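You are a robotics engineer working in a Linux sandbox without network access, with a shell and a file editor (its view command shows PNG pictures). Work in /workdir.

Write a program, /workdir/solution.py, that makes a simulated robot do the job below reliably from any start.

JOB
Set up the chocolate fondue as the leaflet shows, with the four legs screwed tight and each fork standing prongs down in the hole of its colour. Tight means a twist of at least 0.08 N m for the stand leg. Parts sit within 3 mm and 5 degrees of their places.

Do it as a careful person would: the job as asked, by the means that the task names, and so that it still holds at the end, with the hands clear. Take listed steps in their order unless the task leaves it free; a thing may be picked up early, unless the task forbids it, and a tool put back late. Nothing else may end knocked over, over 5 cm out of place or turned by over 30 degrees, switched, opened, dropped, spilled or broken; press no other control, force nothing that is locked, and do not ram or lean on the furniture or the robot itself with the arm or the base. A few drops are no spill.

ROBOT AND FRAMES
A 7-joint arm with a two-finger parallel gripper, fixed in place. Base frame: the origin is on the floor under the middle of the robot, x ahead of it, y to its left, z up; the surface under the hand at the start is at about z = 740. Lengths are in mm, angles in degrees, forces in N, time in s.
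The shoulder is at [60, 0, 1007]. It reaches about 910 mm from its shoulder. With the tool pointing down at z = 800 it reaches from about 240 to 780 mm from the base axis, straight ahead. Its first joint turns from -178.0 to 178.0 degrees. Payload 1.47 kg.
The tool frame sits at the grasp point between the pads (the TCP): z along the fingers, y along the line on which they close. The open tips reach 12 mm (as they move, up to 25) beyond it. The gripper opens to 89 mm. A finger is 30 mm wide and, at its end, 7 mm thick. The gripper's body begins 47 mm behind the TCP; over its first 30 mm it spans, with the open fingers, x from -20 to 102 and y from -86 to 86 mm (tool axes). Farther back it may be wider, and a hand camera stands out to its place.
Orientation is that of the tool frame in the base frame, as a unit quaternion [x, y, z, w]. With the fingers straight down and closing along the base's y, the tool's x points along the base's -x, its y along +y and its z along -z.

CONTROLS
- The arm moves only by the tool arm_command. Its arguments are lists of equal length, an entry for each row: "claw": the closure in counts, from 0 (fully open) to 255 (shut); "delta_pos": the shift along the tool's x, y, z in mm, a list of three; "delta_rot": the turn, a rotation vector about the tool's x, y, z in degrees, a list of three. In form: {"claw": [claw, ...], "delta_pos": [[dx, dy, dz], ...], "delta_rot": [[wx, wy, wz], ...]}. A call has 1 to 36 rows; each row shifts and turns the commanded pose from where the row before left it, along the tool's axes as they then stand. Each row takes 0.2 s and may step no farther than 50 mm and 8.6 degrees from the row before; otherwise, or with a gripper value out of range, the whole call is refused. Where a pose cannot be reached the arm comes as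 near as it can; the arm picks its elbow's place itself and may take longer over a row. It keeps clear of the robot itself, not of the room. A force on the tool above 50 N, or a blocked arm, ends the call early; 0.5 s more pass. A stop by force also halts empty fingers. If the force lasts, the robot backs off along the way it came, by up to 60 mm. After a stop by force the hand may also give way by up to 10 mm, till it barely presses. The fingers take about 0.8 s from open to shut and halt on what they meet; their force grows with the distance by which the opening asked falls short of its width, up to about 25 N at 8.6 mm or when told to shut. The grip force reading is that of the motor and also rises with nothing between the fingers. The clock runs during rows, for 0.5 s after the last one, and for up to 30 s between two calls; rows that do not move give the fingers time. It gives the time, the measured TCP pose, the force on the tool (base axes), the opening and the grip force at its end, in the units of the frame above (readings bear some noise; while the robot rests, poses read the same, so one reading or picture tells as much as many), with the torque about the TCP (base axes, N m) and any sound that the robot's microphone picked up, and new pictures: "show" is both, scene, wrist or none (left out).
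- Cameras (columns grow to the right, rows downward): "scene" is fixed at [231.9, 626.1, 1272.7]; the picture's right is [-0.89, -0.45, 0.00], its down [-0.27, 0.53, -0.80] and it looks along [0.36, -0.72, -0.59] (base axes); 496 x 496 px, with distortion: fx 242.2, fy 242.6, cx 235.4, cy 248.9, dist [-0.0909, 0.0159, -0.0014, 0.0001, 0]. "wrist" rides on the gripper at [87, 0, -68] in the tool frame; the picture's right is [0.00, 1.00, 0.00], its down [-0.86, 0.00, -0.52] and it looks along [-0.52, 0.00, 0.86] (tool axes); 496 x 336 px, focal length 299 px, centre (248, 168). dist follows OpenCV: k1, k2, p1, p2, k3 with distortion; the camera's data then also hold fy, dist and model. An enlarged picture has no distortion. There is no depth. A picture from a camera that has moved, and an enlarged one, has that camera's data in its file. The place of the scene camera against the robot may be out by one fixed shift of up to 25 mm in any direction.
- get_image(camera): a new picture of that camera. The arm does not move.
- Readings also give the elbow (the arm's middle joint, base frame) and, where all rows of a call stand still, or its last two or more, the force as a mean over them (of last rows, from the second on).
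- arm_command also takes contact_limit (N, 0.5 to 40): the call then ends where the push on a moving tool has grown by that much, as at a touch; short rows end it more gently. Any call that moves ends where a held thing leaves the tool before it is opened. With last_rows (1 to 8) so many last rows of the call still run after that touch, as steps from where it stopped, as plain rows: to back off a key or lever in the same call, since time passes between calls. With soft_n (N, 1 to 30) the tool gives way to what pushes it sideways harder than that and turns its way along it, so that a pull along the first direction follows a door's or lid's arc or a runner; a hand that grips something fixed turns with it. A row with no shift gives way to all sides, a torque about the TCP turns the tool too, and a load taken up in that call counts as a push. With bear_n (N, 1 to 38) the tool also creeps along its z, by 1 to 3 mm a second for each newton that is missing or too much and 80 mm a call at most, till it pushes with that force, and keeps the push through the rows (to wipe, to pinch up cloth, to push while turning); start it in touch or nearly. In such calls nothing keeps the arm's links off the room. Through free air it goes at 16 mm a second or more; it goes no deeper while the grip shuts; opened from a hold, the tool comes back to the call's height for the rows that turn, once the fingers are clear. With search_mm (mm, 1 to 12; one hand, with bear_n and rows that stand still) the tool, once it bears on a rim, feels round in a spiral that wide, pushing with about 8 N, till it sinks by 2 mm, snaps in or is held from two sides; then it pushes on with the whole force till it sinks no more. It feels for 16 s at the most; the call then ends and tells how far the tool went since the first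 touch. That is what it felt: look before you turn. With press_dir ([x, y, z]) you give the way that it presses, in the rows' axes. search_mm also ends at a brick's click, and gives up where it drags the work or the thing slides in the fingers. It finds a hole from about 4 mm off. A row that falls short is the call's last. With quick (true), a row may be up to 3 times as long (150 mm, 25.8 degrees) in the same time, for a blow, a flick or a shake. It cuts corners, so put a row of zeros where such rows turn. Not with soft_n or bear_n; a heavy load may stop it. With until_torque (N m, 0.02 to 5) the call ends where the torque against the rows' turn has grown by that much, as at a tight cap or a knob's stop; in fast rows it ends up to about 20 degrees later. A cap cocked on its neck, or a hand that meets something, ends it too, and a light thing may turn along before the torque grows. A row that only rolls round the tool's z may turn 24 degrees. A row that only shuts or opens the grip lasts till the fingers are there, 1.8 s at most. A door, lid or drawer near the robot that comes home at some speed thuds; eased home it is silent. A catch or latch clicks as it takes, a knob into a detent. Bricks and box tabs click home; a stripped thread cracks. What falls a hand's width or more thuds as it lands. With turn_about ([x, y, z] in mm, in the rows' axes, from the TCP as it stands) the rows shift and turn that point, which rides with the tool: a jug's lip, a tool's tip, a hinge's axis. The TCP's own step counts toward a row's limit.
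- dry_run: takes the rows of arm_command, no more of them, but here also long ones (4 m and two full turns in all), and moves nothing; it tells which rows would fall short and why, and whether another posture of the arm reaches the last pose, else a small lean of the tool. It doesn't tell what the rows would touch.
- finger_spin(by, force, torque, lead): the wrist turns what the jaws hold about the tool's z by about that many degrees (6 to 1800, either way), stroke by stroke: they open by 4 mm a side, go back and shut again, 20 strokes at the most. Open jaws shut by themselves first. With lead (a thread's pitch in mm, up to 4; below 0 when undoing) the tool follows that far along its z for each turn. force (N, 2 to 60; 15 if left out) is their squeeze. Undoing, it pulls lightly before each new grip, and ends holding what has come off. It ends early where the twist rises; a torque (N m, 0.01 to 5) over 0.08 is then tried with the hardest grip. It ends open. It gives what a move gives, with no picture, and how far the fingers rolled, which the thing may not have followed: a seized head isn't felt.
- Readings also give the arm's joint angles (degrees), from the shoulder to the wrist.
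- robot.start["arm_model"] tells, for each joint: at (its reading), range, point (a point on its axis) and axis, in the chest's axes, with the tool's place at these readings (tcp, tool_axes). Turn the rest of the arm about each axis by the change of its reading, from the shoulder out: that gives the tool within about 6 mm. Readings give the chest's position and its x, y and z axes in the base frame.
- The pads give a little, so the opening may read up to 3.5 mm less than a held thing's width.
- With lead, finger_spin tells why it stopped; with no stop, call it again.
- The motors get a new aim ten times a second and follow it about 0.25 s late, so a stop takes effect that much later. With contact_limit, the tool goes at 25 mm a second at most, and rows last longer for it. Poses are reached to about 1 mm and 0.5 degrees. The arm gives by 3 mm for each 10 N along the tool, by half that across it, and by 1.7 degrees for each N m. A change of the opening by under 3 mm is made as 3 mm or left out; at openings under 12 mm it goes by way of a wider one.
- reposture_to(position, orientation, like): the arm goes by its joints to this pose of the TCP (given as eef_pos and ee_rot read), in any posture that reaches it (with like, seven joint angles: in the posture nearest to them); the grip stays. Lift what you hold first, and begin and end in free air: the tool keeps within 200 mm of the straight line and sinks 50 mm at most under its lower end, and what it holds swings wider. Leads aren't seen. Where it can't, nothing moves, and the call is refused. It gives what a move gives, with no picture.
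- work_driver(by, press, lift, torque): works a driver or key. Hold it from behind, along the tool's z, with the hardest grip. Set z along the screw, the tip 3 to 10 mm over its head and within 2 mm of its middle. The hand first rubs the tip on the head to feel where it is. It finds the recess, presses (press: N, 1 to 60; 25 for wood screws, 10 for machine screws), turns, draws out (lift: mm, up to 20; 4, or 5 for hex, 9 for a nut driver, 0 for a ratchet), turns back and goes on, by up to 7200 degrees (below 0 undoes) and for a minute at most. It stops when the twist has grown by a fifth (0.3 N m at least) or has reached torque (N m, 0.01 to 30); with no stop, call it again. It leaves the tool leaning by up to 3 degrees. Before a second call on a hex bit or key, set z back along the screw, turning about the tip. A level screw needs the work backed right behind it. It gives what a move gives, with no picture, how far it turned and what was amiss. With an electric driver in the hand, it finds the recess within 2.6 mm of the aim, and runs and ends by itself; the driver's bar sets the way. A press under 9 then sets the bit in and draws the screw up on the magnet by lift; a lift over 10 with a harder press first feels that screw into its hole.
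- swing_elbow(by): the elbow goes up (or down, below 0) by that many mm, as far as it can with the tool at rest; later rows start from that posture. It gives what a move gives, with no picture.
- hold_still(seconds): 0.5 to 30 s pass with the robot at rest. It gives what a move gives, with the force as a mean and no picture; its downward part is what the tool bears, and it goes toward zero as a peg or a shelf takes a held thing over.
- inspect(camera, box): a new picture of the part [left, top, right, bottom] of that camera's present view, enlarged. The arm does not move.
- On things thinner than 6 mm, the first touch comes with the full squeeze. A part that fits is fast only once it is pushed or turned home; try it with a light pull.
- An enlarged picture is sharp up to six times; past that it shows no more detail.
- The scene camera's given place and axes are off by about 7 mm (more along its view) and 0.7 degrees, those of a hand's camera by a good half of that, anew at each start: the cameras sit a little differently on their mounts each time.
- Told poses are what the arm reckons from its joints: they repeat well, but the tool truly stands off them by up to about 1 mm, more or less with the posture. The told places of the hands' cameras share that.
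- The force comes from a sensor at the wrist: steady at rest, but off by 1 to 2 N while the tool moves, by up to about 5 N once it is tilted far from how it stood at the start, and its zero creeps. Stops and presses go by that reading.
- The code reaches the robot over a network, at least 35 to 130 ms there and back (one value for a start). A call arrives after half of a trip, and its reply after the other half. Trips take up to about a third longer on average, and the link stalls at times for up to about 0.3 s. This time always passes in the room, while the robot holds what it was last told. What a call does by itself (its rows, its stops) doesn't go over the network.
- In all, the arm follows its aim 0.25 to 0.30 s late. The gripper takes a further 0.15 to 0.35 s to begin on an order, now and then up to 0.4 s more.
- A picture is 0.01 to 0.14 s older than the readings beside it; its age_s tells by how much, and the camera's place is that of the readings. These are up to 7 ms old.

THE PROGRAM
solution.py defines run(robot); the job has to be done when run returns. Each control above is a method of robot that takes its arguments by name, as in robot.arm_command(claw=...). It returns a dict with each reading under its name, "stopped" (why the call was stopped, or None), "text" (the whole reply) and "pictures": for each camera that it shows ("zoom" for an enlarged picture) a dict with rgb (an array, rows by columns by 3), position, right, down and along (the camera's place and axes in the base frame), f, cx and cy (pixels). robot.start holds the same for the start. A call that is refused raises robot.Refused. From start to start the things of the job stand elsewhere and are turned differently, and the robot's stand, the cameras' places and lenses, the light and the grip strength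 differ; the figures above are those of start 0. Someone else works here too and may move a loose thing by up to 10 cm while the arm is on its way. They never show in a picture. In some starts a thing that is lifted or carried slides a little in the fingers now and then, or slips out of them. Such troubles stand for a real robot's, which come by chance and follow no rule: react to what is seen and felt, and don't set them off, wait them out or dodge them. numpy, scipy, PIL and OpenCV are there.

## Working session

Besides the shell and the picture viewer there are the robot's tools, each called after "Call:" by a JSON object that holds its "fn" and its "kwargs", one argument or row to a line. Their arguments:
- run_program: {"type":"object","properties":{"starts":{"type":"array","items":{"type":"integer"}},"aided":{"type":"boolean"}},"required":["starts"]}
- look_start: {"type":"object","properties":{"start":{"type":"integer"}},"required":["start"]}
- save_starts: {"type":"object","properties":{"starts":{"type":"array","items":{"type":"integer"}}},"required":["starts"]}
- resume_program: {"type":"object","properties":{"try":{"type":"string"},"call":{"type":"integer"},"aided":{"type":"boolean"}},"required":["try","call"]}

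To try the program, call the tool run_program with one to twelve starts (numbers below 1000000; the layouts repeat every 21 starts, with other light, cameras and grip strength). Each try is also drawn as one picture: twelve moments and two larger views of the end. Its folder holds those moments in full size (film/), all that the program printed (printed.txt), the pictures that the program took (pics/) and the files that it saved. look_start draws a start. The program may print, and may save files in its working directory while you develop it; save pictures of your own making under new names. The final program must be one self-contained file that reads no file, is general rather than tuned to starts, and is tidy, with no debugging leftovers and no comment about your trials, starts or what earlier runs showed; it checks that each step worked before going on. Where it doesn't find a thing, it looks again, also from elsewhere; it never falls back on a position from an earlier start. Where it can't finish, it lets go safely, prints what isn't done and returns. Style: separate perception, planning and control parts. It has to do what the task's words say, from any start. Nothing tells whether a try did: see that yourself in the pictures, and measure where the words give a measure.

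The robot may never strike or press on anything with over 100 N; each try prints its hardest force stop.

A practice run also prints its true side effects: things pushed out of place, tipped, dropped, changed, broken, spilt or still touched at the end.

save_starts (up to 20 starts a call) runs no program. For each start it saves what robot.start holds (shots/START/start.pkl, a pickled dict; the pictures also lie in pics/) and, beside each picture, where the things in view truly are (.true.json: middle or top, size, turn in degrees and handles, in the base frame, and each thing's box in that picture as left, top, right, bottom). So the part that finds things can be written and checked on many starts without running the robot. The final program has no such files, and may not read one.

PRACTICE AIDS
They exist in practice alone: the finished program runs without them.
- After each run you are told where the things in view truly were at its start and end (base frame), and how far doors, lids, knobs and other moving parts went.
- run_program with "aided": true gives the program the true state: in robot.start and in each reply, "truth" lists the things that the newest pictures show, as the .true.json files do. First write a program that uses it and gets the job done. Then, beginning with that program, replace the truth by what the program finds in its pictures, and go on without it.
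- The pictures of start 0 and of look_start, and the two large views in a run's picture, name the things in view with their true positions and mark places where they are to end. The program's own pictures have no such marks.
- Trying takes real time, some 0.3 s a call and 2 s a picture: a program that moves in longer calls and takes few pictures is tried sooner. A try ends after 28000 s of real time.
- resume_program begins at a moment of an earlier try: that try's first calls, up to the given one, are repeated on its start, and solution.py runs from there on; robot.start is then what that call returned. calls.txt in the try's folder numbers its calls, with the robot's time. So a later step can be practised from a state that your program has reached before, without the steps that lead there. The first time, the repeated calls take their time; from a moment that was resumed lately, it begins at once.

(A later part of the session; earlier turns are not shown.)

View /workdir/v/a.png

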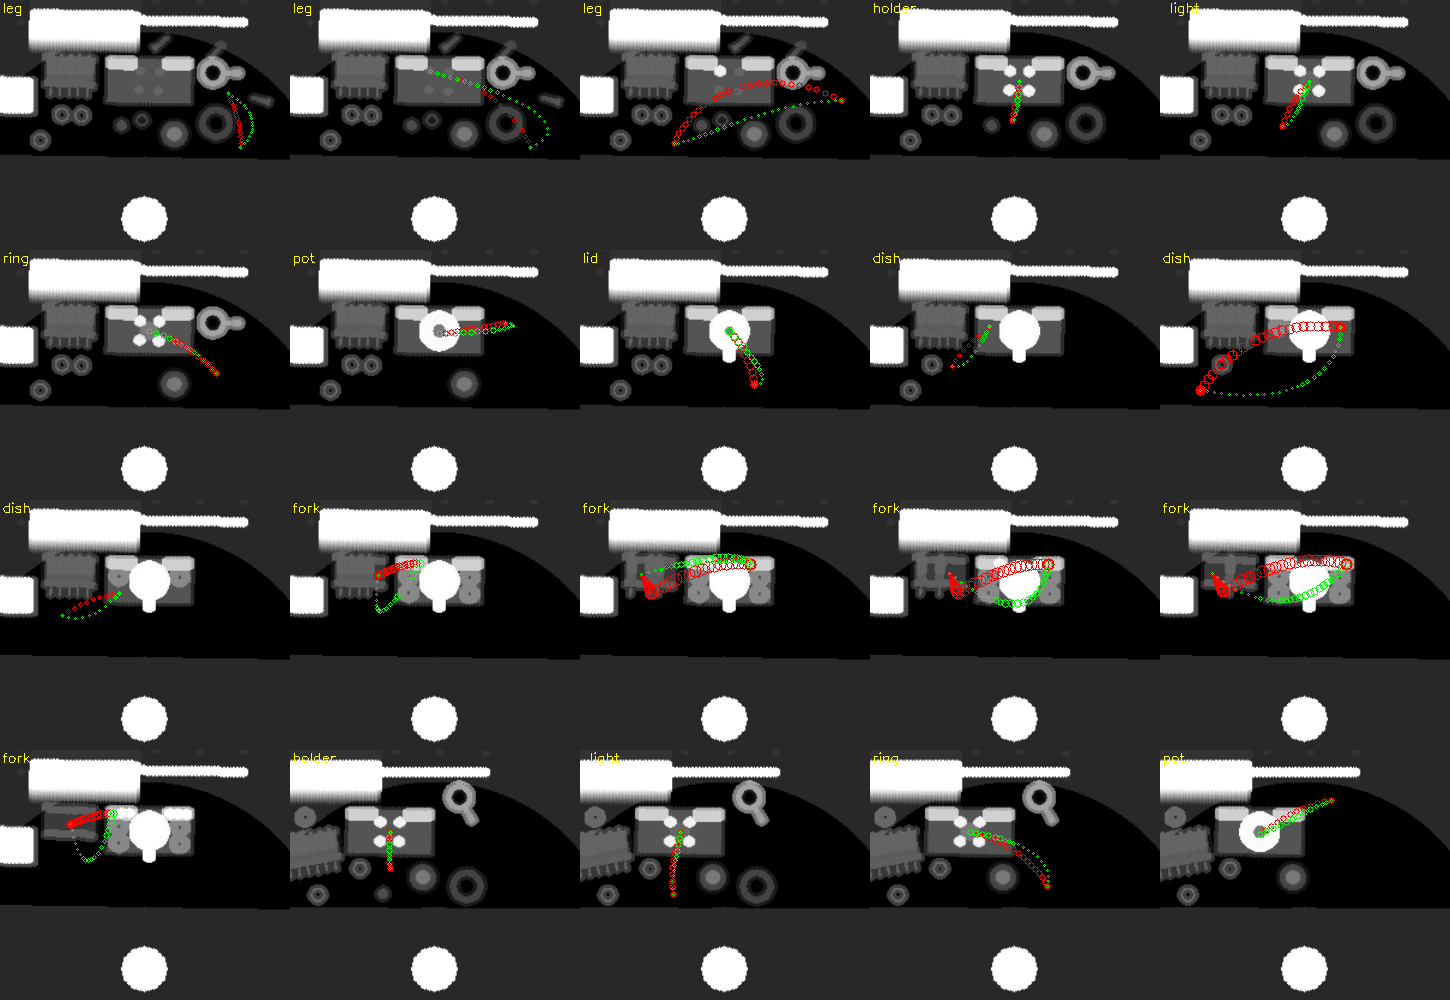

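```bash
cd /workdir && wc -l src/*.py && cat build.py && cat dev.py && cat e6.py && cat e9.py
```

```text
   138 src/00_base.py
    58 src/10_dims.py
   298 src/20_vision.py
   353 src/22_parts.py
   299 src/25_board.py
   160 src/27_strays.py
   101 src/30_kin.py
   248 src/35_plan.py
   266 src/37_grasp.py
   123 src/38_seats.py
   128 src/40_arm.py
   240 src/45_eyes.py
   160 src/50_hands.py
   137 src/60_job.py
  2709 total
import glob,sys
s=''.join(open(f).read() for f in sorted(glob.glob('/workdir/src/*.py'))).rstrip('\n')+'\n'
open('/workdir/sol.py','w').write(s)
if len(sys.argv)>1:
    for a in sys.argv[1:]:
        if a!='final': s+='\n\n'+open(f'/workdir/{a}.py').read()
    open('/workdir/solution.py','w').write(s)
import pickle, time, os, traceback
np.set_printoptions(precision=1, suppress=True, linewidth=200)
LOG = open('log.txt', 'a')
class Spy:
    def __init__(s, robot):
        s.r = robot; s.start = robot.start; s.Refused = robot.Refused; s.n = 0; s.last = robot.start; s.truth = {}
    def __getattr__(s, name):
        def call(**k):
            s.n += 1
            try: rep = getattr(s.r, name)(**k)
            except s.Refused as e:
                log('REFUSED', name, str(e)[:200]); raise
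            if 'eef_pos' in rep: s.last = rep
            if 'truth' in rep: s.truth = rep['truth']
            st = rep.get('stopped')
            if name not in ('arm_command', 'get_image', 'inspect', 'hold_still', 'reposture_to') or (st and 'by as much' not in st) or 'bear_n' in k or 'sound' in rep['text']:
                log('   >', name, {a: b for a, b in k.items() if a not in ('claw', 'delta_pos', 'delta_rot', 'press_dir', 'like', 'orientation', 'position')}, '|', brief(rep))
            return rep
        return call
def brief(rep):
    skip = ('wrist_force', 'joints allow', 'clock', 'eef_pos', 'ee_rot', 'joint angles', 'elbow', 'chest', 'grasp_force')
    return ' ; '.join(l for l in rep['text'].split('\n') if l and not l.startswith(skip))[:520]
SPY = None
def log(*a):
    print('%4d %6.1f' % (SPY.n + BASE[0], SPY.last['clock']), *a, file=LOG, flush=True)
def six(t): return np.r_[t[:3, 3], rotation_vector(t)]
NV = [0]
def keep(view, tag, items=()):
    NV[0] += 1; f = 'v%03d_%s' % (NV[0], tag); st = dict(view.__dict__); st['fields'] = {}
    st['rgb'] = view.rgb.astype(np.uint8); del st['tone']; st['clear'] = view.clear > .5
    pickle.dump(dict(view=st, items=[(n, t) for n, t in items], truth=SPY.truth), open(f + '.pkl', 'wb'))
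    return f[:4]
LASTV = [None]
def true_near(p, r=25):
    c = [t for t in SPY.truth if np.linalg.norm(np.array(t['centre'][:2]) - p[:2]) < r and 'board' not in t['name']] if SPY.truth else []
    return ' '.join('T[%s %s y%s t%s]' % (t['name'][-6:], np.array(t['centre']) - p, t.get('yaw'), t.get('tilt')) for t in c)
KN = {k.name: k for k in KINDS}
BASE = [0]
def save_state(job, name):
    eyes = job.eyes; arm = eyes.arm; arm.rows([arm.tool], show='wrist'); S = eyes.scene
    pickle.dump(dict(mount=eyes.mount, claw=arm.claw, left=job.left, scene={**S.__dict__, 'parts': [{**p.__dict__, 'kind': p.kind.name} for p in S.parts]}), open('s%d.state' % (SPY.n + BASE[0]), 'wb'))
    log('STATE', name)
def load_state(job, run, call):
    eyes = job.eyes; d = pickle.load(open('/workdir/runs/%s/s%d.state' % (run, call), 'rb')); S = Scene.__new__(Scene); S.__dict__.update(d['scene']); parts = []
    for q in S.parts:
        p = Part.__new__(Part); p.__dict__.update(q); p.kind = KN[q['kind']]; parts.append(p)
    S.parts = parts; S.failed_grasps = []; eyes.scene = S; eyes.mount = d['mount']; eyes.lens.mount(d['mount']); eyes.arm.claw = d['claw']; BASE[0] = call; job.left = d['left']
def desc(pl):
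    if pl is None: return 'NONE'
    g = pl.grasp; z = g.hold[:3, 2]; t = pl.target @ g.hold
    return 'c%d w%d h%d ln%d sk%d cam%+d tilt%d' % (pl.cost, g.width, apply(g.hold, 25 * Z)[2], round(-np.degrees(np.arcsin(np.clip(z[2], -1, 1)))), rotation_vector(g.skew)[0], np.sign(g.hold[2, 0]), angle_between(t[:3, 2], -Z))
def hook(cls, name, after=None, before=None):
    f = getattr(cls, name) if cls else globals()[name]
    def g(*a, **k):
        if before: before(*a, **k)
        r = f(*a, **k)
        if after: after(r, *a, **k)
        return r
    if cls: setattr(cls, name, g)
    else: globals()[name] = g
def yawd(a, b): i = 2 - 2 * upright(b); return wrap(heading(a[:3, i]) - heading(b[:3, i]))
hook(Eyes, 'take', lambda r, s, p: LASTV.__setitem__(0, r))
def _m(r, s, part, limit, least=-1):
    at = part.at if r is None else r; v = LASTV[0]
    log('measure', part.kind.name, 'NO' if r is None else 'ok', '%.2f L%.2f' % (score([v], part.kind.outline_at(at), at, .6), likeness([v], part.kind, at)), 'B' * (part.floor > TABLE), apply(at, part.kind.middle), 'moved', (at - part.at)[:3, 3], '%.1f' % yawd(at, part.at), keep(v, 'loc', [(part.kind.name, at)]))
hook(Eyes, 'measure', _m)
hook(Eyes, 'view_from_above', lambda r, s, *a: log('above', r.eye, keep(r, 'above', [(p.kind.name, p.at) for p in s.scene.parts])) if s.scene else None)
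hook(Eyes, 'start', lambda r, s: log('board', six(s.scene.board), 'mount', six(s.mount), [(k.name, s.scene.lacks(k)) for k in KINDS if s.scene.lacks(k)]))
hook(Eyes, 'search', lambda r, s, kind, near=None: log('SEARCHED', kind.name, near, 'lacks', s.scene.lacks(kind)))
hook(Arm, 'reposture', lambda r, s, t, like: log('reposture', r, t[:3, 3], (s.joints - like).round()))
hook(None, 'plan_move', lambda r, sc, part, seat: log('plan', part.kind.name, desc(r[0]), 'END' if r[1] else 'table', r[0] and r[0].posture.round(), 'cpu %d' % time.process_time()))
def _rel(v, a, b): return '%s %s' % (v.tool[:3, :3].T @ (apply(a, apply(inverse(b) @ v.tool, 15 * Z)) - apply(v.tool, 15 * Z)), v.tool[:3, :3].T @ rotation_vector(a @ inverse(b)))
hook(None, 'as_gripped', lambda r, v, k, at: log('gripped w%.1f' % v.opening, _rel(v, r, at), '%.2f' % score([v], k.outline_at(r), r, .8, least=.3), keep(v, 'grip', [(k.name, r)])))
hook(None, 'in_hand', lambda r, v, k, at: log('in_hand w%.1f' % v.opening, _rel(v, r, at), '%.2f %.2f' % (score([v], k.outline_at(r), at, .8, least=.3), score([v], k.outline_at(r), r, .8, least=.3)), keep(v, 'held', [(k.name, at), (k.name, r)]), true_near(apply(r, k.middle))))
hook(None, 'track_board', lambda r, v, b: log('track', 'LOST' if r is None else '%s %.2f s%.2f n%d' % ((r - b)[:2, 3], yawd(r, b), score([v], BOARD_SIGNS, r, 1.0, least=0), BOARD_SIGNS.in_picture(r, v)[3].sum()), keep(v, 'board', [('board', b if r is None else r)])))
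hook(None, 'socket_matches', lambda r, v, at: log('ring_turn %.1f %.2f' % (wrap(heading(at[:3, 0]) + best_turn(r)[0], 90), best_turn(r)[1]), keep(v, 'ring', [('ring', at)]), true_near(at[:3, 3])))
hook(None, 'on_seat', lambda r, vs, k, at: log('on_seat', k.name, (r[0] - at)[:3, 3], rotation_vector(r[0] @ inverse(at)), '%.2f' % r[1], [keep(v, 'seat', [(k.name, r[0])]) for v in vs], true_near(apply(at, k.middle), 8)))
hook(None, 'under_lid', lambda r, v, at: log('under_lid', (r - at)[:2, 3], '%.2f' % score([v], POT_MOUTH, r, .8, least=.1), POT_MOUTH.in_picture(r, v)[3].sum()))
hook(Hands, 'lower', lambda r, s, *a: log('lowered %.1f' % r, 'touch' if s.arm.stopped else 'FREE', s.arm.joints.round()))
_z = [0]
def _b(s, *a): _z[0] = s.tool
hook(Arm, 'settle_in', lambda r, s, *a: log('settled', (s.tool - _z[0])[:3, 3]), _b)
hook(Arm, 'spin', lambda r, s, *a: log('spun', (s.tool - _z[0])[:3, 3], s.joints.round()), _b)
def _tr(job, t):
    log('TROUBLE', t, '|', [f.name for f in traceback.extract_tb(t.__traceback__) if f.name != 'g'], job.arm.tool[:3, 3], 'w%.1f' % job.arm.opening)
    if not isinstance(t, Missing): keep(job.eyes.view(), 'trouble', [(p.kind.name, p.at) for p in job.scene.parts]); SPY.get_image(camera='scene')
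hook(Job, 'recover', before=_tr)
hook(Job, 'fill', before=lambda j, seat: save_state(j, '==== ' + seat.name))
def setup(robot):
    global SPY
    SPY = Spy(robot); return Job(SPY)
def number(): return int(os.getcwd().split('start')[-1].split('_')[0])
def guarded(job, f):
    try: f()
    except Exception: log('CRASH', traceback.format_exc()[-900:])
    log('END', {k: v for k, v in job.left.items() if v != 'not begun'}, len(job.left), 'cpu %d' % time.process_time())
_run = run
def run(robot):
    global SPY
    SPY = Spy(robot); Job.ATTEMPTS = 4
    hook(Job, 'run', lambda r, j: log('END', {k: v for k, v in j.left.items() if v != 'not begun'}, len(j.left), 'cpu %d' % time.process_time()))
    try: _run(SPY)
    except Exception: log('CRASH', traceback.format_exc()[-900:])
# forced drops: statistics and views of where things come to rest
RNG = np.random.default_rng(number())
ARMED = [0]
_follow = Arm.follow
def tname(kind): return {'pot': 'fondue pot', 'lid': 'fondue pot lid', 'ring': 'pot ring', 'dish': 'dipping dish', 'fork': 'fondue fork'}.get(kind.name, kind.name)
def follow(self, poses):
    job = JOB[0]; h = job.hands
    if ARMED[0] and h.part is not None and any(f.name == 'bring' for f in traceback.extract_stack()) and len(poses) > 8 and (h.part.kind is not LEG or RNG.random() < .6):
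        ARMED[0] -= 1
        k = len(poses) - 1 if RNG.random() < .12 else int(RNG.integers(3, min(len(poses) - 2, 20)))
        first = max(k - 30, 0)
        if first: _follow(self, poses[:first])
        part = poses[first:k + 3]; part = part + [part[-1]] * 2; moves = [inverse(a) @ b for a, b in zip([self.tool] + part, part)]
        before = [t['centre'] for t in SPY.truth]; held = h.held_at
        self.note(SPY.arm_command(claw=[255 if i + first < k - 1 else claw_for(h.grasp.width + 8) for i in range(len(part))], delta_pos=[m[:3, 3].tolist() for m in moves], delta_rot=[rotation_vector(m).tolist() for m in moves]))
        SPY.hold_still(seconds=1.5); self.claw = 0; self.grip(0); SPY.get_image(camera='scene')
        at = poses[k] @ inverse(h.grasp.hold); mid = apply(at, h.part.kind.middle)
        T = [t for t in SPY.truth if t['name'] == tname(h.part.kind)]
        T = sorted(T, key=lambda t: -min(np.linalg.norm(np.subtract(t['centre'], b)) for b in before))[:1]
        log('DROP', h.part.kind.name, 'row %d/%d' % (k, len(poses)), 'from', mid, 'low %d' % (apply(at, h.part.kind.surface)[:, 2].min() - TABLE), 'tilt0 %d' % angle_between(at[:3, 2], Z), *[(np.array(t['centre']) - [mid[0], mid[1], TABLE], 'tilt', t['tilt'], t['foot_top_z']) for t in T], 'w%.1f' % self.opening)
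        DROPPED[:] = [h.part.kind, T[0] if T else None, mid]
        raise Trouble('forced drop')
    _follow(self, poses)
Arm.follow = follow
DROPPED = []; JOB = []
_search = Eyes.search
def search(self, kind, near=None):
    info = DROPPED[:]; DROPPED[:] = []; before = list(self.scene.parts)
    save_state(JOB[0], 'search')
    _search(self, kind, near)
    if not info: return
    new = [p for p in self.scene.parts if p not in before and p.kind is kind]; t = info[1]
    p = np.array(t['centre']) if t else new[0].middle if new else np.r_[info[2][:2], TABLE]
    log('FOUND', kind.name, [(q.middle - p, 'B' * (q.floor > TABLE)) for q in new])
    if t and new and np.linalg.norm(new[0].middle - p) < 3 and t['tilt'] in (0, 1, 88, 89, 90) and RNG.random() < .6: return
    self.arm.grip(FULL_OPENING)
    for off, slant in ((0, 0), (90, 22), (-90, 22), (0, 22)):
        tool = looking_at(p, 370, bearing_of(p) + off, slant, -off)
        if easiest_posture(tool) is None: continue
        with suppress(Trouble):
            self.go(tool); keep(self.view(), 'swide'); r = max(np.ptp(kind.box, axis=0)) / 2
            log('STRAYVIEW', keep(self.zoom(p + 0 * np.eye(3), r * .8 + 12), 'szoom'))
Eyes.search = search
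def run(robot):
    job = setup(robot); JOB.append(job); Job.ATTEMPTS = 3
    def go():
        job.eyes.start(); by = lambda *ks: [s for k in ks for s in SEATS if s.kind is k]
        def dry(seat, times):
            for _ in range(times):
                if SPY.last['clock'] > 2000: return
                ARMED[0] = 1
                try: job.install(job.choose(seat), seat)
                except Trouble as t: job.recover(t)
        def full(seat):
            if SPY.last['clock'] < 2000: ARMED[0] = 1; job.fill(seat)
        def noscrew(h, place): h.arm.spin(200, h.TIGHT)
        mode = number() % 3
        if mode == 0:
            for s in by(HOLDER, TEA_LIGHT): dry(s, 2); full(s)
            for s in by(DISH): dry(s, 1); full(s)
            for s in by(RING, LID, POT): dry(s, 2)
        elif mode == 1:
            for s in by(FORK): dry(s, 1); full(s)
        else:
            Hands.screw_down = noscrew
            for s in by(LID, RING, POT): dry(s, 2)
            for s in by(LEG): dry(s, 2); full(s)
    guarded(job, go)
```

```bash
cd /workdir && cat src/00_base.py src/10_dims.py src/45_eyes.py
```

```text
"""Sets up the chocolate fondue: legs, holder, tea light, ring, pot, lid, dishes, forks.

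Lengths are in mm and angles in degrees. A pose is a 4 x 4 matrix. A part's frame has its origin
in the middle of its underside (a fork's at the prong tips) and z along its axis. The board's
frame has x toward the fork blocks and y to the left.
"""
import heapq
import itertools
from contextlib import suppress
from dataclasses import dataclass, field, replace

import cv2
import numpy as np
from scipy.optimize import least_squares, linear_sum_assignment
from scipy.spatial import cKDTree
from scipy.spatial.transform import Rotation

# ======================================================================================
# Geometry
# ======================================================================================

X, Y, Z = np.eye(3)


def unit(v):
    v = np.asarray(v, float)
    return v / np.maximum(np.linalg.norm(v, axis=-1, keepdims=True), 1e-9)


def dot(a, b):
    return np.sum(a * b, axis=-1)


def pose(rotation=np.eye(3), position=np.zeros(3)):
    """A pose, or an array of poses, from rotation matrices and positions."""
    rotation, position = np.asarray(rotation, float), np.asarray(position, float)
    result = np.zeros(np.broadcast_shapes(rotation.shape[:-2], position.shape[:-1]) + (4, 4))
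    result[..., :3, :3], result[..., :3, 3], result[..., 3, 3] = rotation, position, 1
    return result


def shift(x=0.0, y=0.0, z=0.0):
    return pose(position=np.stack(np.broadcast_arrays(x, y, z), -1))


def turn(axis, angle):
    vector = np.multiply.outer(angle, axis)
    matrices = Rotation.from_rotvec(vector.reshape(-1, 3), degrees=True).as_matrix()
    return pose(matrices.reshape(vector.shape + (3,)))


def inverse(t):
    back = np.swapaxes(t[..., :3, :3], -1, -2)
    return pose(back, -(back @ t[..., :3, 3:])[..., 0])


def apply(t, points):
    moved = np.asarray(points, float) @ np.swapaxes(t[..., :3, :3], -1, -2)
    return moved + (t[:3, 3] if t.ndim == 2 else t[..., None, :3, 3])


def frame(z, x, position=np.zeros(3)):
    """The pose with this z axis whose x axis is as near to x as it can be."""
    z = unit(z)
    x = unit(x - z * dot(x, z))
    return pose(np.column_stack([x, np.cross(z, x), z]), position)


def nudge(six):
    """The pose given by three shifts and a rotation vector."""
    return pose(Rotation.from_rotvec(six[3:], degrees=True).as_matrix(), six[:3])


def rotation_vector(t):
    return Rotation.from_matrix(t[:3, :3]).as_rotvec(degrees=True)


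def heading(v):
    return np.degrees(np.arctan2(v[1], v[0]))


def direction(angle):
    return np.stack([np.cos(np.radians(angle)), np.sin(np.radians(angle)), 0 * angle], -1)


def angle_between(a, b):
    return np.degrees(np.arccos(np.clip(dot(unit(a), unit(b)), -1, 1)))


def wrap(angle, period=360):
    return (angle + period / 2) % period - period / 2


def distance(a, b):
    """The level distance between the origins of two poses."""
    return np.linalg.norm(a[..., :2, 3] - b[..., :2, 3], axis=-1)


def is_near(a, b, length, angle):
    miss = inverse(a) @ b
    return np.linalg.norm(miss[:3, 3]) < length and np.linalg.norm(rotation_vector(miss)) < angle


def blend(a, b, share):
    """The pose that lies this share of the way from a to b."""
    rotation = a @ nudge(np.r_[0, 0, 0, share * rotation_vector(inverse(a) @ b)])
    return pose(rotation[:3, :3], a[:3, 3] + share * (b[:3, 3] - a[:3, 3]))


def steps(a, b, length, angle):
    """Poses from a (left out) to b, no farther apart than this length and angle."""
    count = max(np.linalg.norm(b[:3, 3] - a[:3, 3]) / length,
                np.linalg.norm(rotation_vector(inverse(a) @ b)) / angle, 1)
    count = int(np.ceil(count))
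    return [blend(a, b, (i + 1) / count) for i in range(count)]


def grid(*axes):
    return [a.ravel() for a in np.meshgrid(*axes, indexing="ij")]


def span(limit, step):
    """Values from -limit to limit, zero among them."""
    count = int(limit / step)
    return step * np.arange(-count, count + 1.0)


class Trouble(Exception):
    """A step did not go as planned."""


class Missing(Trouble):
    """A part is not where it was last seen."""

    def __init__(self, part):
        super().__init__(f"the {part.kind.name} is not where it was")
        self.part = part


# ======================================================================================
# Dimensions of the hand and of the parts
# ======================================================================================

TABLE = 740.0
FULL_OPENING = 88.9
RELEASE = 9.0           # how much wider than a part the fingers open to let it go
CAMERA_IN_TOOL = frame([-0.517, 0, 0.856], Y, [86.5, 0, -67.4])

BOARD_HALF = (90.0, 172.0)
BOARD_TOP, SEAT_FLOOR = 22.0, 16.0
BLOCK_TOP = 84.0
BLOCK_X, BLOCK_Y = (60.5, 86.5), (67.0, 169.0)
STUDS = [(40.0, 40.0), (40.0, -40.0), (-40.0, 40.0), (-40.0, -40.0)]
STUD_TOP = 30.0
DISH_SEATS = [(17.7, 126.7), (17.7, -126.7), (-52.5, 126.7), (-52.5, -126.7)]
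HOLES = [(73.5, side * y) for side in (1, -1) for y in (84.2, 118.3, 152.4)]

MAT_END = -450.0

LEG_SHOULDER = 70.0
THREAD_PITCH, THREAD_LENGTH = 1.0, 4.0
FORK_REST_HEIGHT = 24.0
FORK_FOOT = 24.0        # the height of the bottom of the fork holes


def tip_depth(opening):
    """How far the finger tips reach beyond the TCP: they swing forward as they close."""
    return np.sqrt(55.0 ** 2 - (35.5 - (FULL_OPENING - opening) / 2) ** 2) - 30.0


def finger_boxes(opening):
    """The fingers as boxes (low corner, high corner) in the tool frame."""
    y, tip = opening / 2, tip_depth(opening)
    swing = 0.13 * opening
    one = np.array([[[-15, y, tip - 40], [15, y + 7, tip]],
                    [[-8, y, tip - 42], [8, y + 14, tip - 8]],
                    [[-14, y - 1, tip - 53], [14, y + 17, tip - 40]],
                    [[-14, y * 0.6, tip - 72], [14, y + 27, tip - 50]],
                    [[-8, y * 0.6, tip - 76 - swing], [8, y + 53 - swing, tip - 55]]])
    other = one.copy()
    other[:, :, 1] = -one[:, ::-1, 1]
    return np.concatenate([one, other])


BODY_BOXES = np.array([[[-22, -52, -80], [25, 52, -47]],
                       [[-30, -52, -120], [31, 52, -80]],
                       [[-38, -48, -185], [38, 48, -120]],
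                       [[-57, -18, -122], [-30, 18, -81]],
                       [[30, -8, -128], [80, 8, -88]],
                       [[72, -22, -102], [103, 22, -64]]], float)


def corners(boxes):
    pick = np.array(list(itertools.product((0, 1), repeat=3)))
    return boxes[:, pick, np.arange(3)]



# ======================================================================================
# Control: looking
# ======================================================================================


class Eyes:
    """Points the hand camera at things, and keeps the scene up to date with what it sees."""

    HIGH = 400.0        # the range of views from which the hand clears everything on the table

    def __init__(self, robot, arm, pilot):
        self.robot, self.arm, self.pilot = robot, arm, pilot
        self.mount, self.scene = None, None
        self.lens = self.take(robot.start["pictures"]["wrist"])

    def take(self, picture):
        return View(picture, self.mount, self.arm.tool, self.arm.opening)

    def view(self):
        self.arm.rest()
        return self.take(self.robot.get_image(camera="wrist")["pictures"]["wrist"])

    def zoom(self, points, margin=12.0):
        """An enlarged view of these points and this many mm round them."""
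        self.arm.rest()
        points = apply(self.lens.tool @ inverse(self.arm.tool), points)
        size, uv = np.array(self.lens.rgb.shape[1::-1]), self.lens.project(points)
        margin = margin * self.lens.f / max(np.median(self.lens.depth(points)), 50)
        low, high = np.clip([uv.min(0) - margin, uv.max(0) + margin], 0, size)
        half = size / 2 * max(((high - low) / size).max(), 1 / 6)
        centre = np.clip((low + high) / 2, half, size - half)
        box = np.r_[centre - half, centre + half].round().astype(int).tolist()
        return self.take(self.robot.inspect(camera="wrist", box=box)["pictures"]["zoom"])

    def obstacles(self):
        return self.scene.obstacles() if self.scene else np.zeros((0, 3))

    def go(self, tool):
        self.pilot.go(tool, self.obstacles())

    def go_above(self, point, range_, yaw=None, least_slant=0):
        self.go(overhead(point, range_, self.obstacles(), yaw, least_slant))
        self.arm.grip(FULL_OPENING)

    def view_from_above(self, point, yaw=None):
        self.go_above(point, self.HIGH, yaw)
        return self.view()

    def seek_board(self):
        for radius, bearing in itertools.product((570, 430), (0, 30, -30, 60, -60, 90, -90)):
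            board = find_board(self.view_from_above(radius * direction(bearing) + [SHOULDER[0], 0, TABLE]))
            if board is not None:
                return board
        raise Trouble("the board was not found")

    def sweep(self, board, shift_by=(0, 0)):
        """Views that cover the table round the board."""
        spots = [(40, y) for y in (-370, -125, 125, 370)] + [(-190, y) for y in (370, 125, -125, -370)]
        return [self.view_from_above(apply(board, [x + shift_by[0], y + shift_by[1], 0])) for x, y in spots]

    def start(self):
        """Finds the board, calibrates the camera on it and surveys the table."""
        board, wide, enlarged = self.seek_board(), [], []
        for yaw in (0, 80, -80):
            wide.append(self.view_from_above(board[:3, 3], heading(board[:3, 0]) + yaw))
            for holes in (HOLES[:3], HOLES[3:]) if yaw else ():
                enlarged.append(self.zoom(apply(board, np.c_[holes, [BLOCK_TOP] * 3]), 22))
        views = self.sweep(board)
        self.mount, board = calibrate(wide + views[1:3], BOARD_OUTLINE, np.eye(4), board, 12)
        for view in views + [self.lens]:
            view.mount(self.mount)
        self.scene = scene = Scene(board)
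        for fixture in FIXTURES:
            scene.add_boxes(find_fixture(views, fixture, board), fixture.boxes)
        for yaw in (90, 0, -90):
            self.go(board @ shift(z=160) @ turn(Z, yaw) @ DOWN)
            enlarged.append(self.zoom(apply(board, np.c_[STUDS, [STUD_TOP] * 4]), 10))
        for _ in range(3):
            self.mount, scene.board = calibrate(wide + views + enlarged, BOARD_SIGNS, self.mount, scene.board, 6)
            for view in wide + views + enlarged + [self.lens]:
                view.mount(self.mount)
            if score(wide, BOARD_SIGNS, scene.board) > 0.48:
                break
        scene.hole_colours = hole_colours(enlarged[:4], scene.board)
        self.take_stock(views)

    def take_stock(self, views):
        """Adds the parts that these views show resting on the table, and that are not known yet."""
        scene = self.scene
        for kind in KINDS:
            for view, part in itertools.product(views, scene.parts):
                view.cover(part.points)
            for sureness, part in find_parts(views, kind, scene)[:kind.count + 4]:
                if (scene.lacks(kind) and scene.has_room_for(part)
                        and (sureness > kind.sure or self.confirm(part, 0.2) and scene.has_room_for(part))):
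                    scene.add(part)

    def close_up(self, kind, at, margin):
        return self.zoom(apply(at, kind.surface[::9]), margin)

    def measure(self, part, limit, least=-1.0):
        """The pose of a part that rests within limit of where it is thought to be.

        None if its outline is not there, or if it has less than this likeness.
        """
        kind = part.kind
        view = self.close_up(kind, part.at, limit + (8 if upright(part.at) else 16))
        for other in self.scene.parts:
            if other is not part and kind.is_rod and not upright(part.at):
                view.cover(other.points)
        at, match = measured(view, kind, part.at, limit)
        return at if match > 0.3 and likeness([view], kind, at) > least else None

    def locate(self, part, limit, least=-1.0):
        """Corrects the part's pose by what is seen from here; False if it is not there."""
        at = self.measure(part, limit, least)
        if at is not None:
            part.at = at
        return at is not None

    def confirm(self, part, least=-1.0):
        """Whether a closer look shows the part; its pose is corrected by it."""
        self.go_above(part.middle, self.HIGH - 40, least_slant=16 * (part.kind is LEG and upright(part.at)))
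        return self.locate(part, 6, least)

    def review(self, part):
        """Makes sure that the loose parts between this one and the board are still where they were."""
        scene = self.scene
        view = self.view_from_above(0.8 * part.middle + 0.2 * scene.board[:3, 3])
        doubtful = [other for other in scene.parts if not other.placed and showing([view], other.kind.outline, other.at, 0.9)
                    and likeness([view], other.kind, settle([view], other.kind, other.at, 3)) < other.kind.sure
                    and self.measure(other, 5) is None]
        gone = [other for other in doubtful if not self.confirm(other)]
        for other in gone:
            scene.parts.remove(other)
        for other in gone:
            self.search(other.kind, other.middle, other.colour)
        if part in gone:
            raise Trouble(f"the {part.kind.name} was moved")

    def from_all_round(self, point, range_, take):
        """The views that `take` gives from different sides of a point."""
        views = []
        for tool in all_round(point, range_, self.obstacles()):
            with suppress(Trouble):
                self.go(tool)
                self.arm.grip(FULL_OPENING)
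                views.append(take())
        if not views:
            raise Trouble("a view is out of reach")
        return views

    def without_known(self, views, kind):
        """The views, with the known parts of this kind left out; forks are told apart by their colours."""
        for view, part in itertools.product(views, self.scene.parts):
            if part.kind is kind and kind is not FORK:
                view.cover(part.points)
        return views

    def examine(self, kind, at):
        """The likeness of a part that may lie near this pose in any way, and that part."""
        try:
            views = self.from_all_round(apply(at, kind.middle), self.HIGH - 30, lambda: self.close_up(kind, at, 18))
        except Trouble:
            return 0.0, None
        return identified(self.without_known(views, kind), kind, at, self.scene)

    def search(self, kind, near=None, colour=None):
        """Looks for a part that is not accounted for, round this point and then all over the table; whether it was found."""
        scene, tried = self.scene, []
        colour = colour if kind is FORK else None
        for offset in [None] * (near is not None) + [(0, 0), (100, 70), (-50, -70)]:
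            aimed, finds = offset is None, []
            views = (self.from_all_round(np.r_[near[:2], TABLE + 30], self.HIGH, self.view) if aimed
                     else self.sweep(scene.board, offset))
            for at in leads(self.without_known(views, kind), kind, scene, colour, aimed):
                if not any(lie_alike(kind, at, other) for other in tried):
                    tried.append(at)
                    finds.append(self.examine(kind, at))
                    if finds[-1][0] > 0.5 or len(finds) == 4:
                        break
            for sureness, part in surest(finds):
                if sureness > 0.3 and (colour is None or has_tint(colour)(part.colour)):
                    scene.parts.append(part)
                    return True
        return False

    def find_sockets(self, ring):
        """Looks under the ring's rim to see how it is turned."""
        matches, lead = [], 0
        for tool in low_views(self.scene, ring):
            if len(matches) < 2 or lead < 0.6:
                with suppress(Trouble):
                    self.go(tool)
                    matches.append(socket_matches(self.close_up(RING, ring.at, 6), ring.at))
                    angle, lead = best_turn(sum(matches))
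        if lead < 0.2:
            raise Trouble("the ring's sockets don't show")
        ring.at, ring.keyed = ring.at @ turn(Z, angle), True

    def follow_board(self, held=None):
        """Corrects the board's pose by a view from here, and the pot's if the lid is held; False if it is not there."""
        scene, view = self.scene, self.view()
        placed = [part for part in scene.parts if part.placed]
        for part in placed + [held] * bool(held):
            view.hide(part.points[::3])
        board = track_board(view, scene.board)
        if board is None:
            return False
        scene.move_board(board)
        for pot in (part for part in placed if part.kind is POT and held and held.kind is LID):
            view.mount(self.mount)
            view.hide(held.points[::3])
            pot.at = under_lid(view, pot.at)
        return True

    def check_board(self):
        """Looks at the board from above, and finds it anew if it was moved."""
        self.go_above(self.scene.board[:3, 3], self.HIGH - 30)
        if not self.follow_board():
            board = self.seek_board()
            self.scene.move_board(fit([self.view()], BOARD_OUTLINE, board, [3, 3, 0, 0, 0, 1], reaches=(4, 3, 2)))
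            self.go_above(self.scene.board[:3, 3], self.HIGH - 30)
            self.follow_board()

    def check_seat(self, part, place):
        """Whether a part that was just let go sits at this place on the board, seen from here and from above."""
        scene, kind = self.scene, part.kind
        local = inverse(scene.board) @ place
        views = [self.close_up(kind, place, 15)]
        self.check_board()
        place = scene.board @ local
        views.append(self.close_up(kind, place, 15))
        at, sureness = on_seat(views, kind, place)
        if sureness < 0.25:
            raise Missing(part)
        part.at = at
        return sits(kind, at, place)
```

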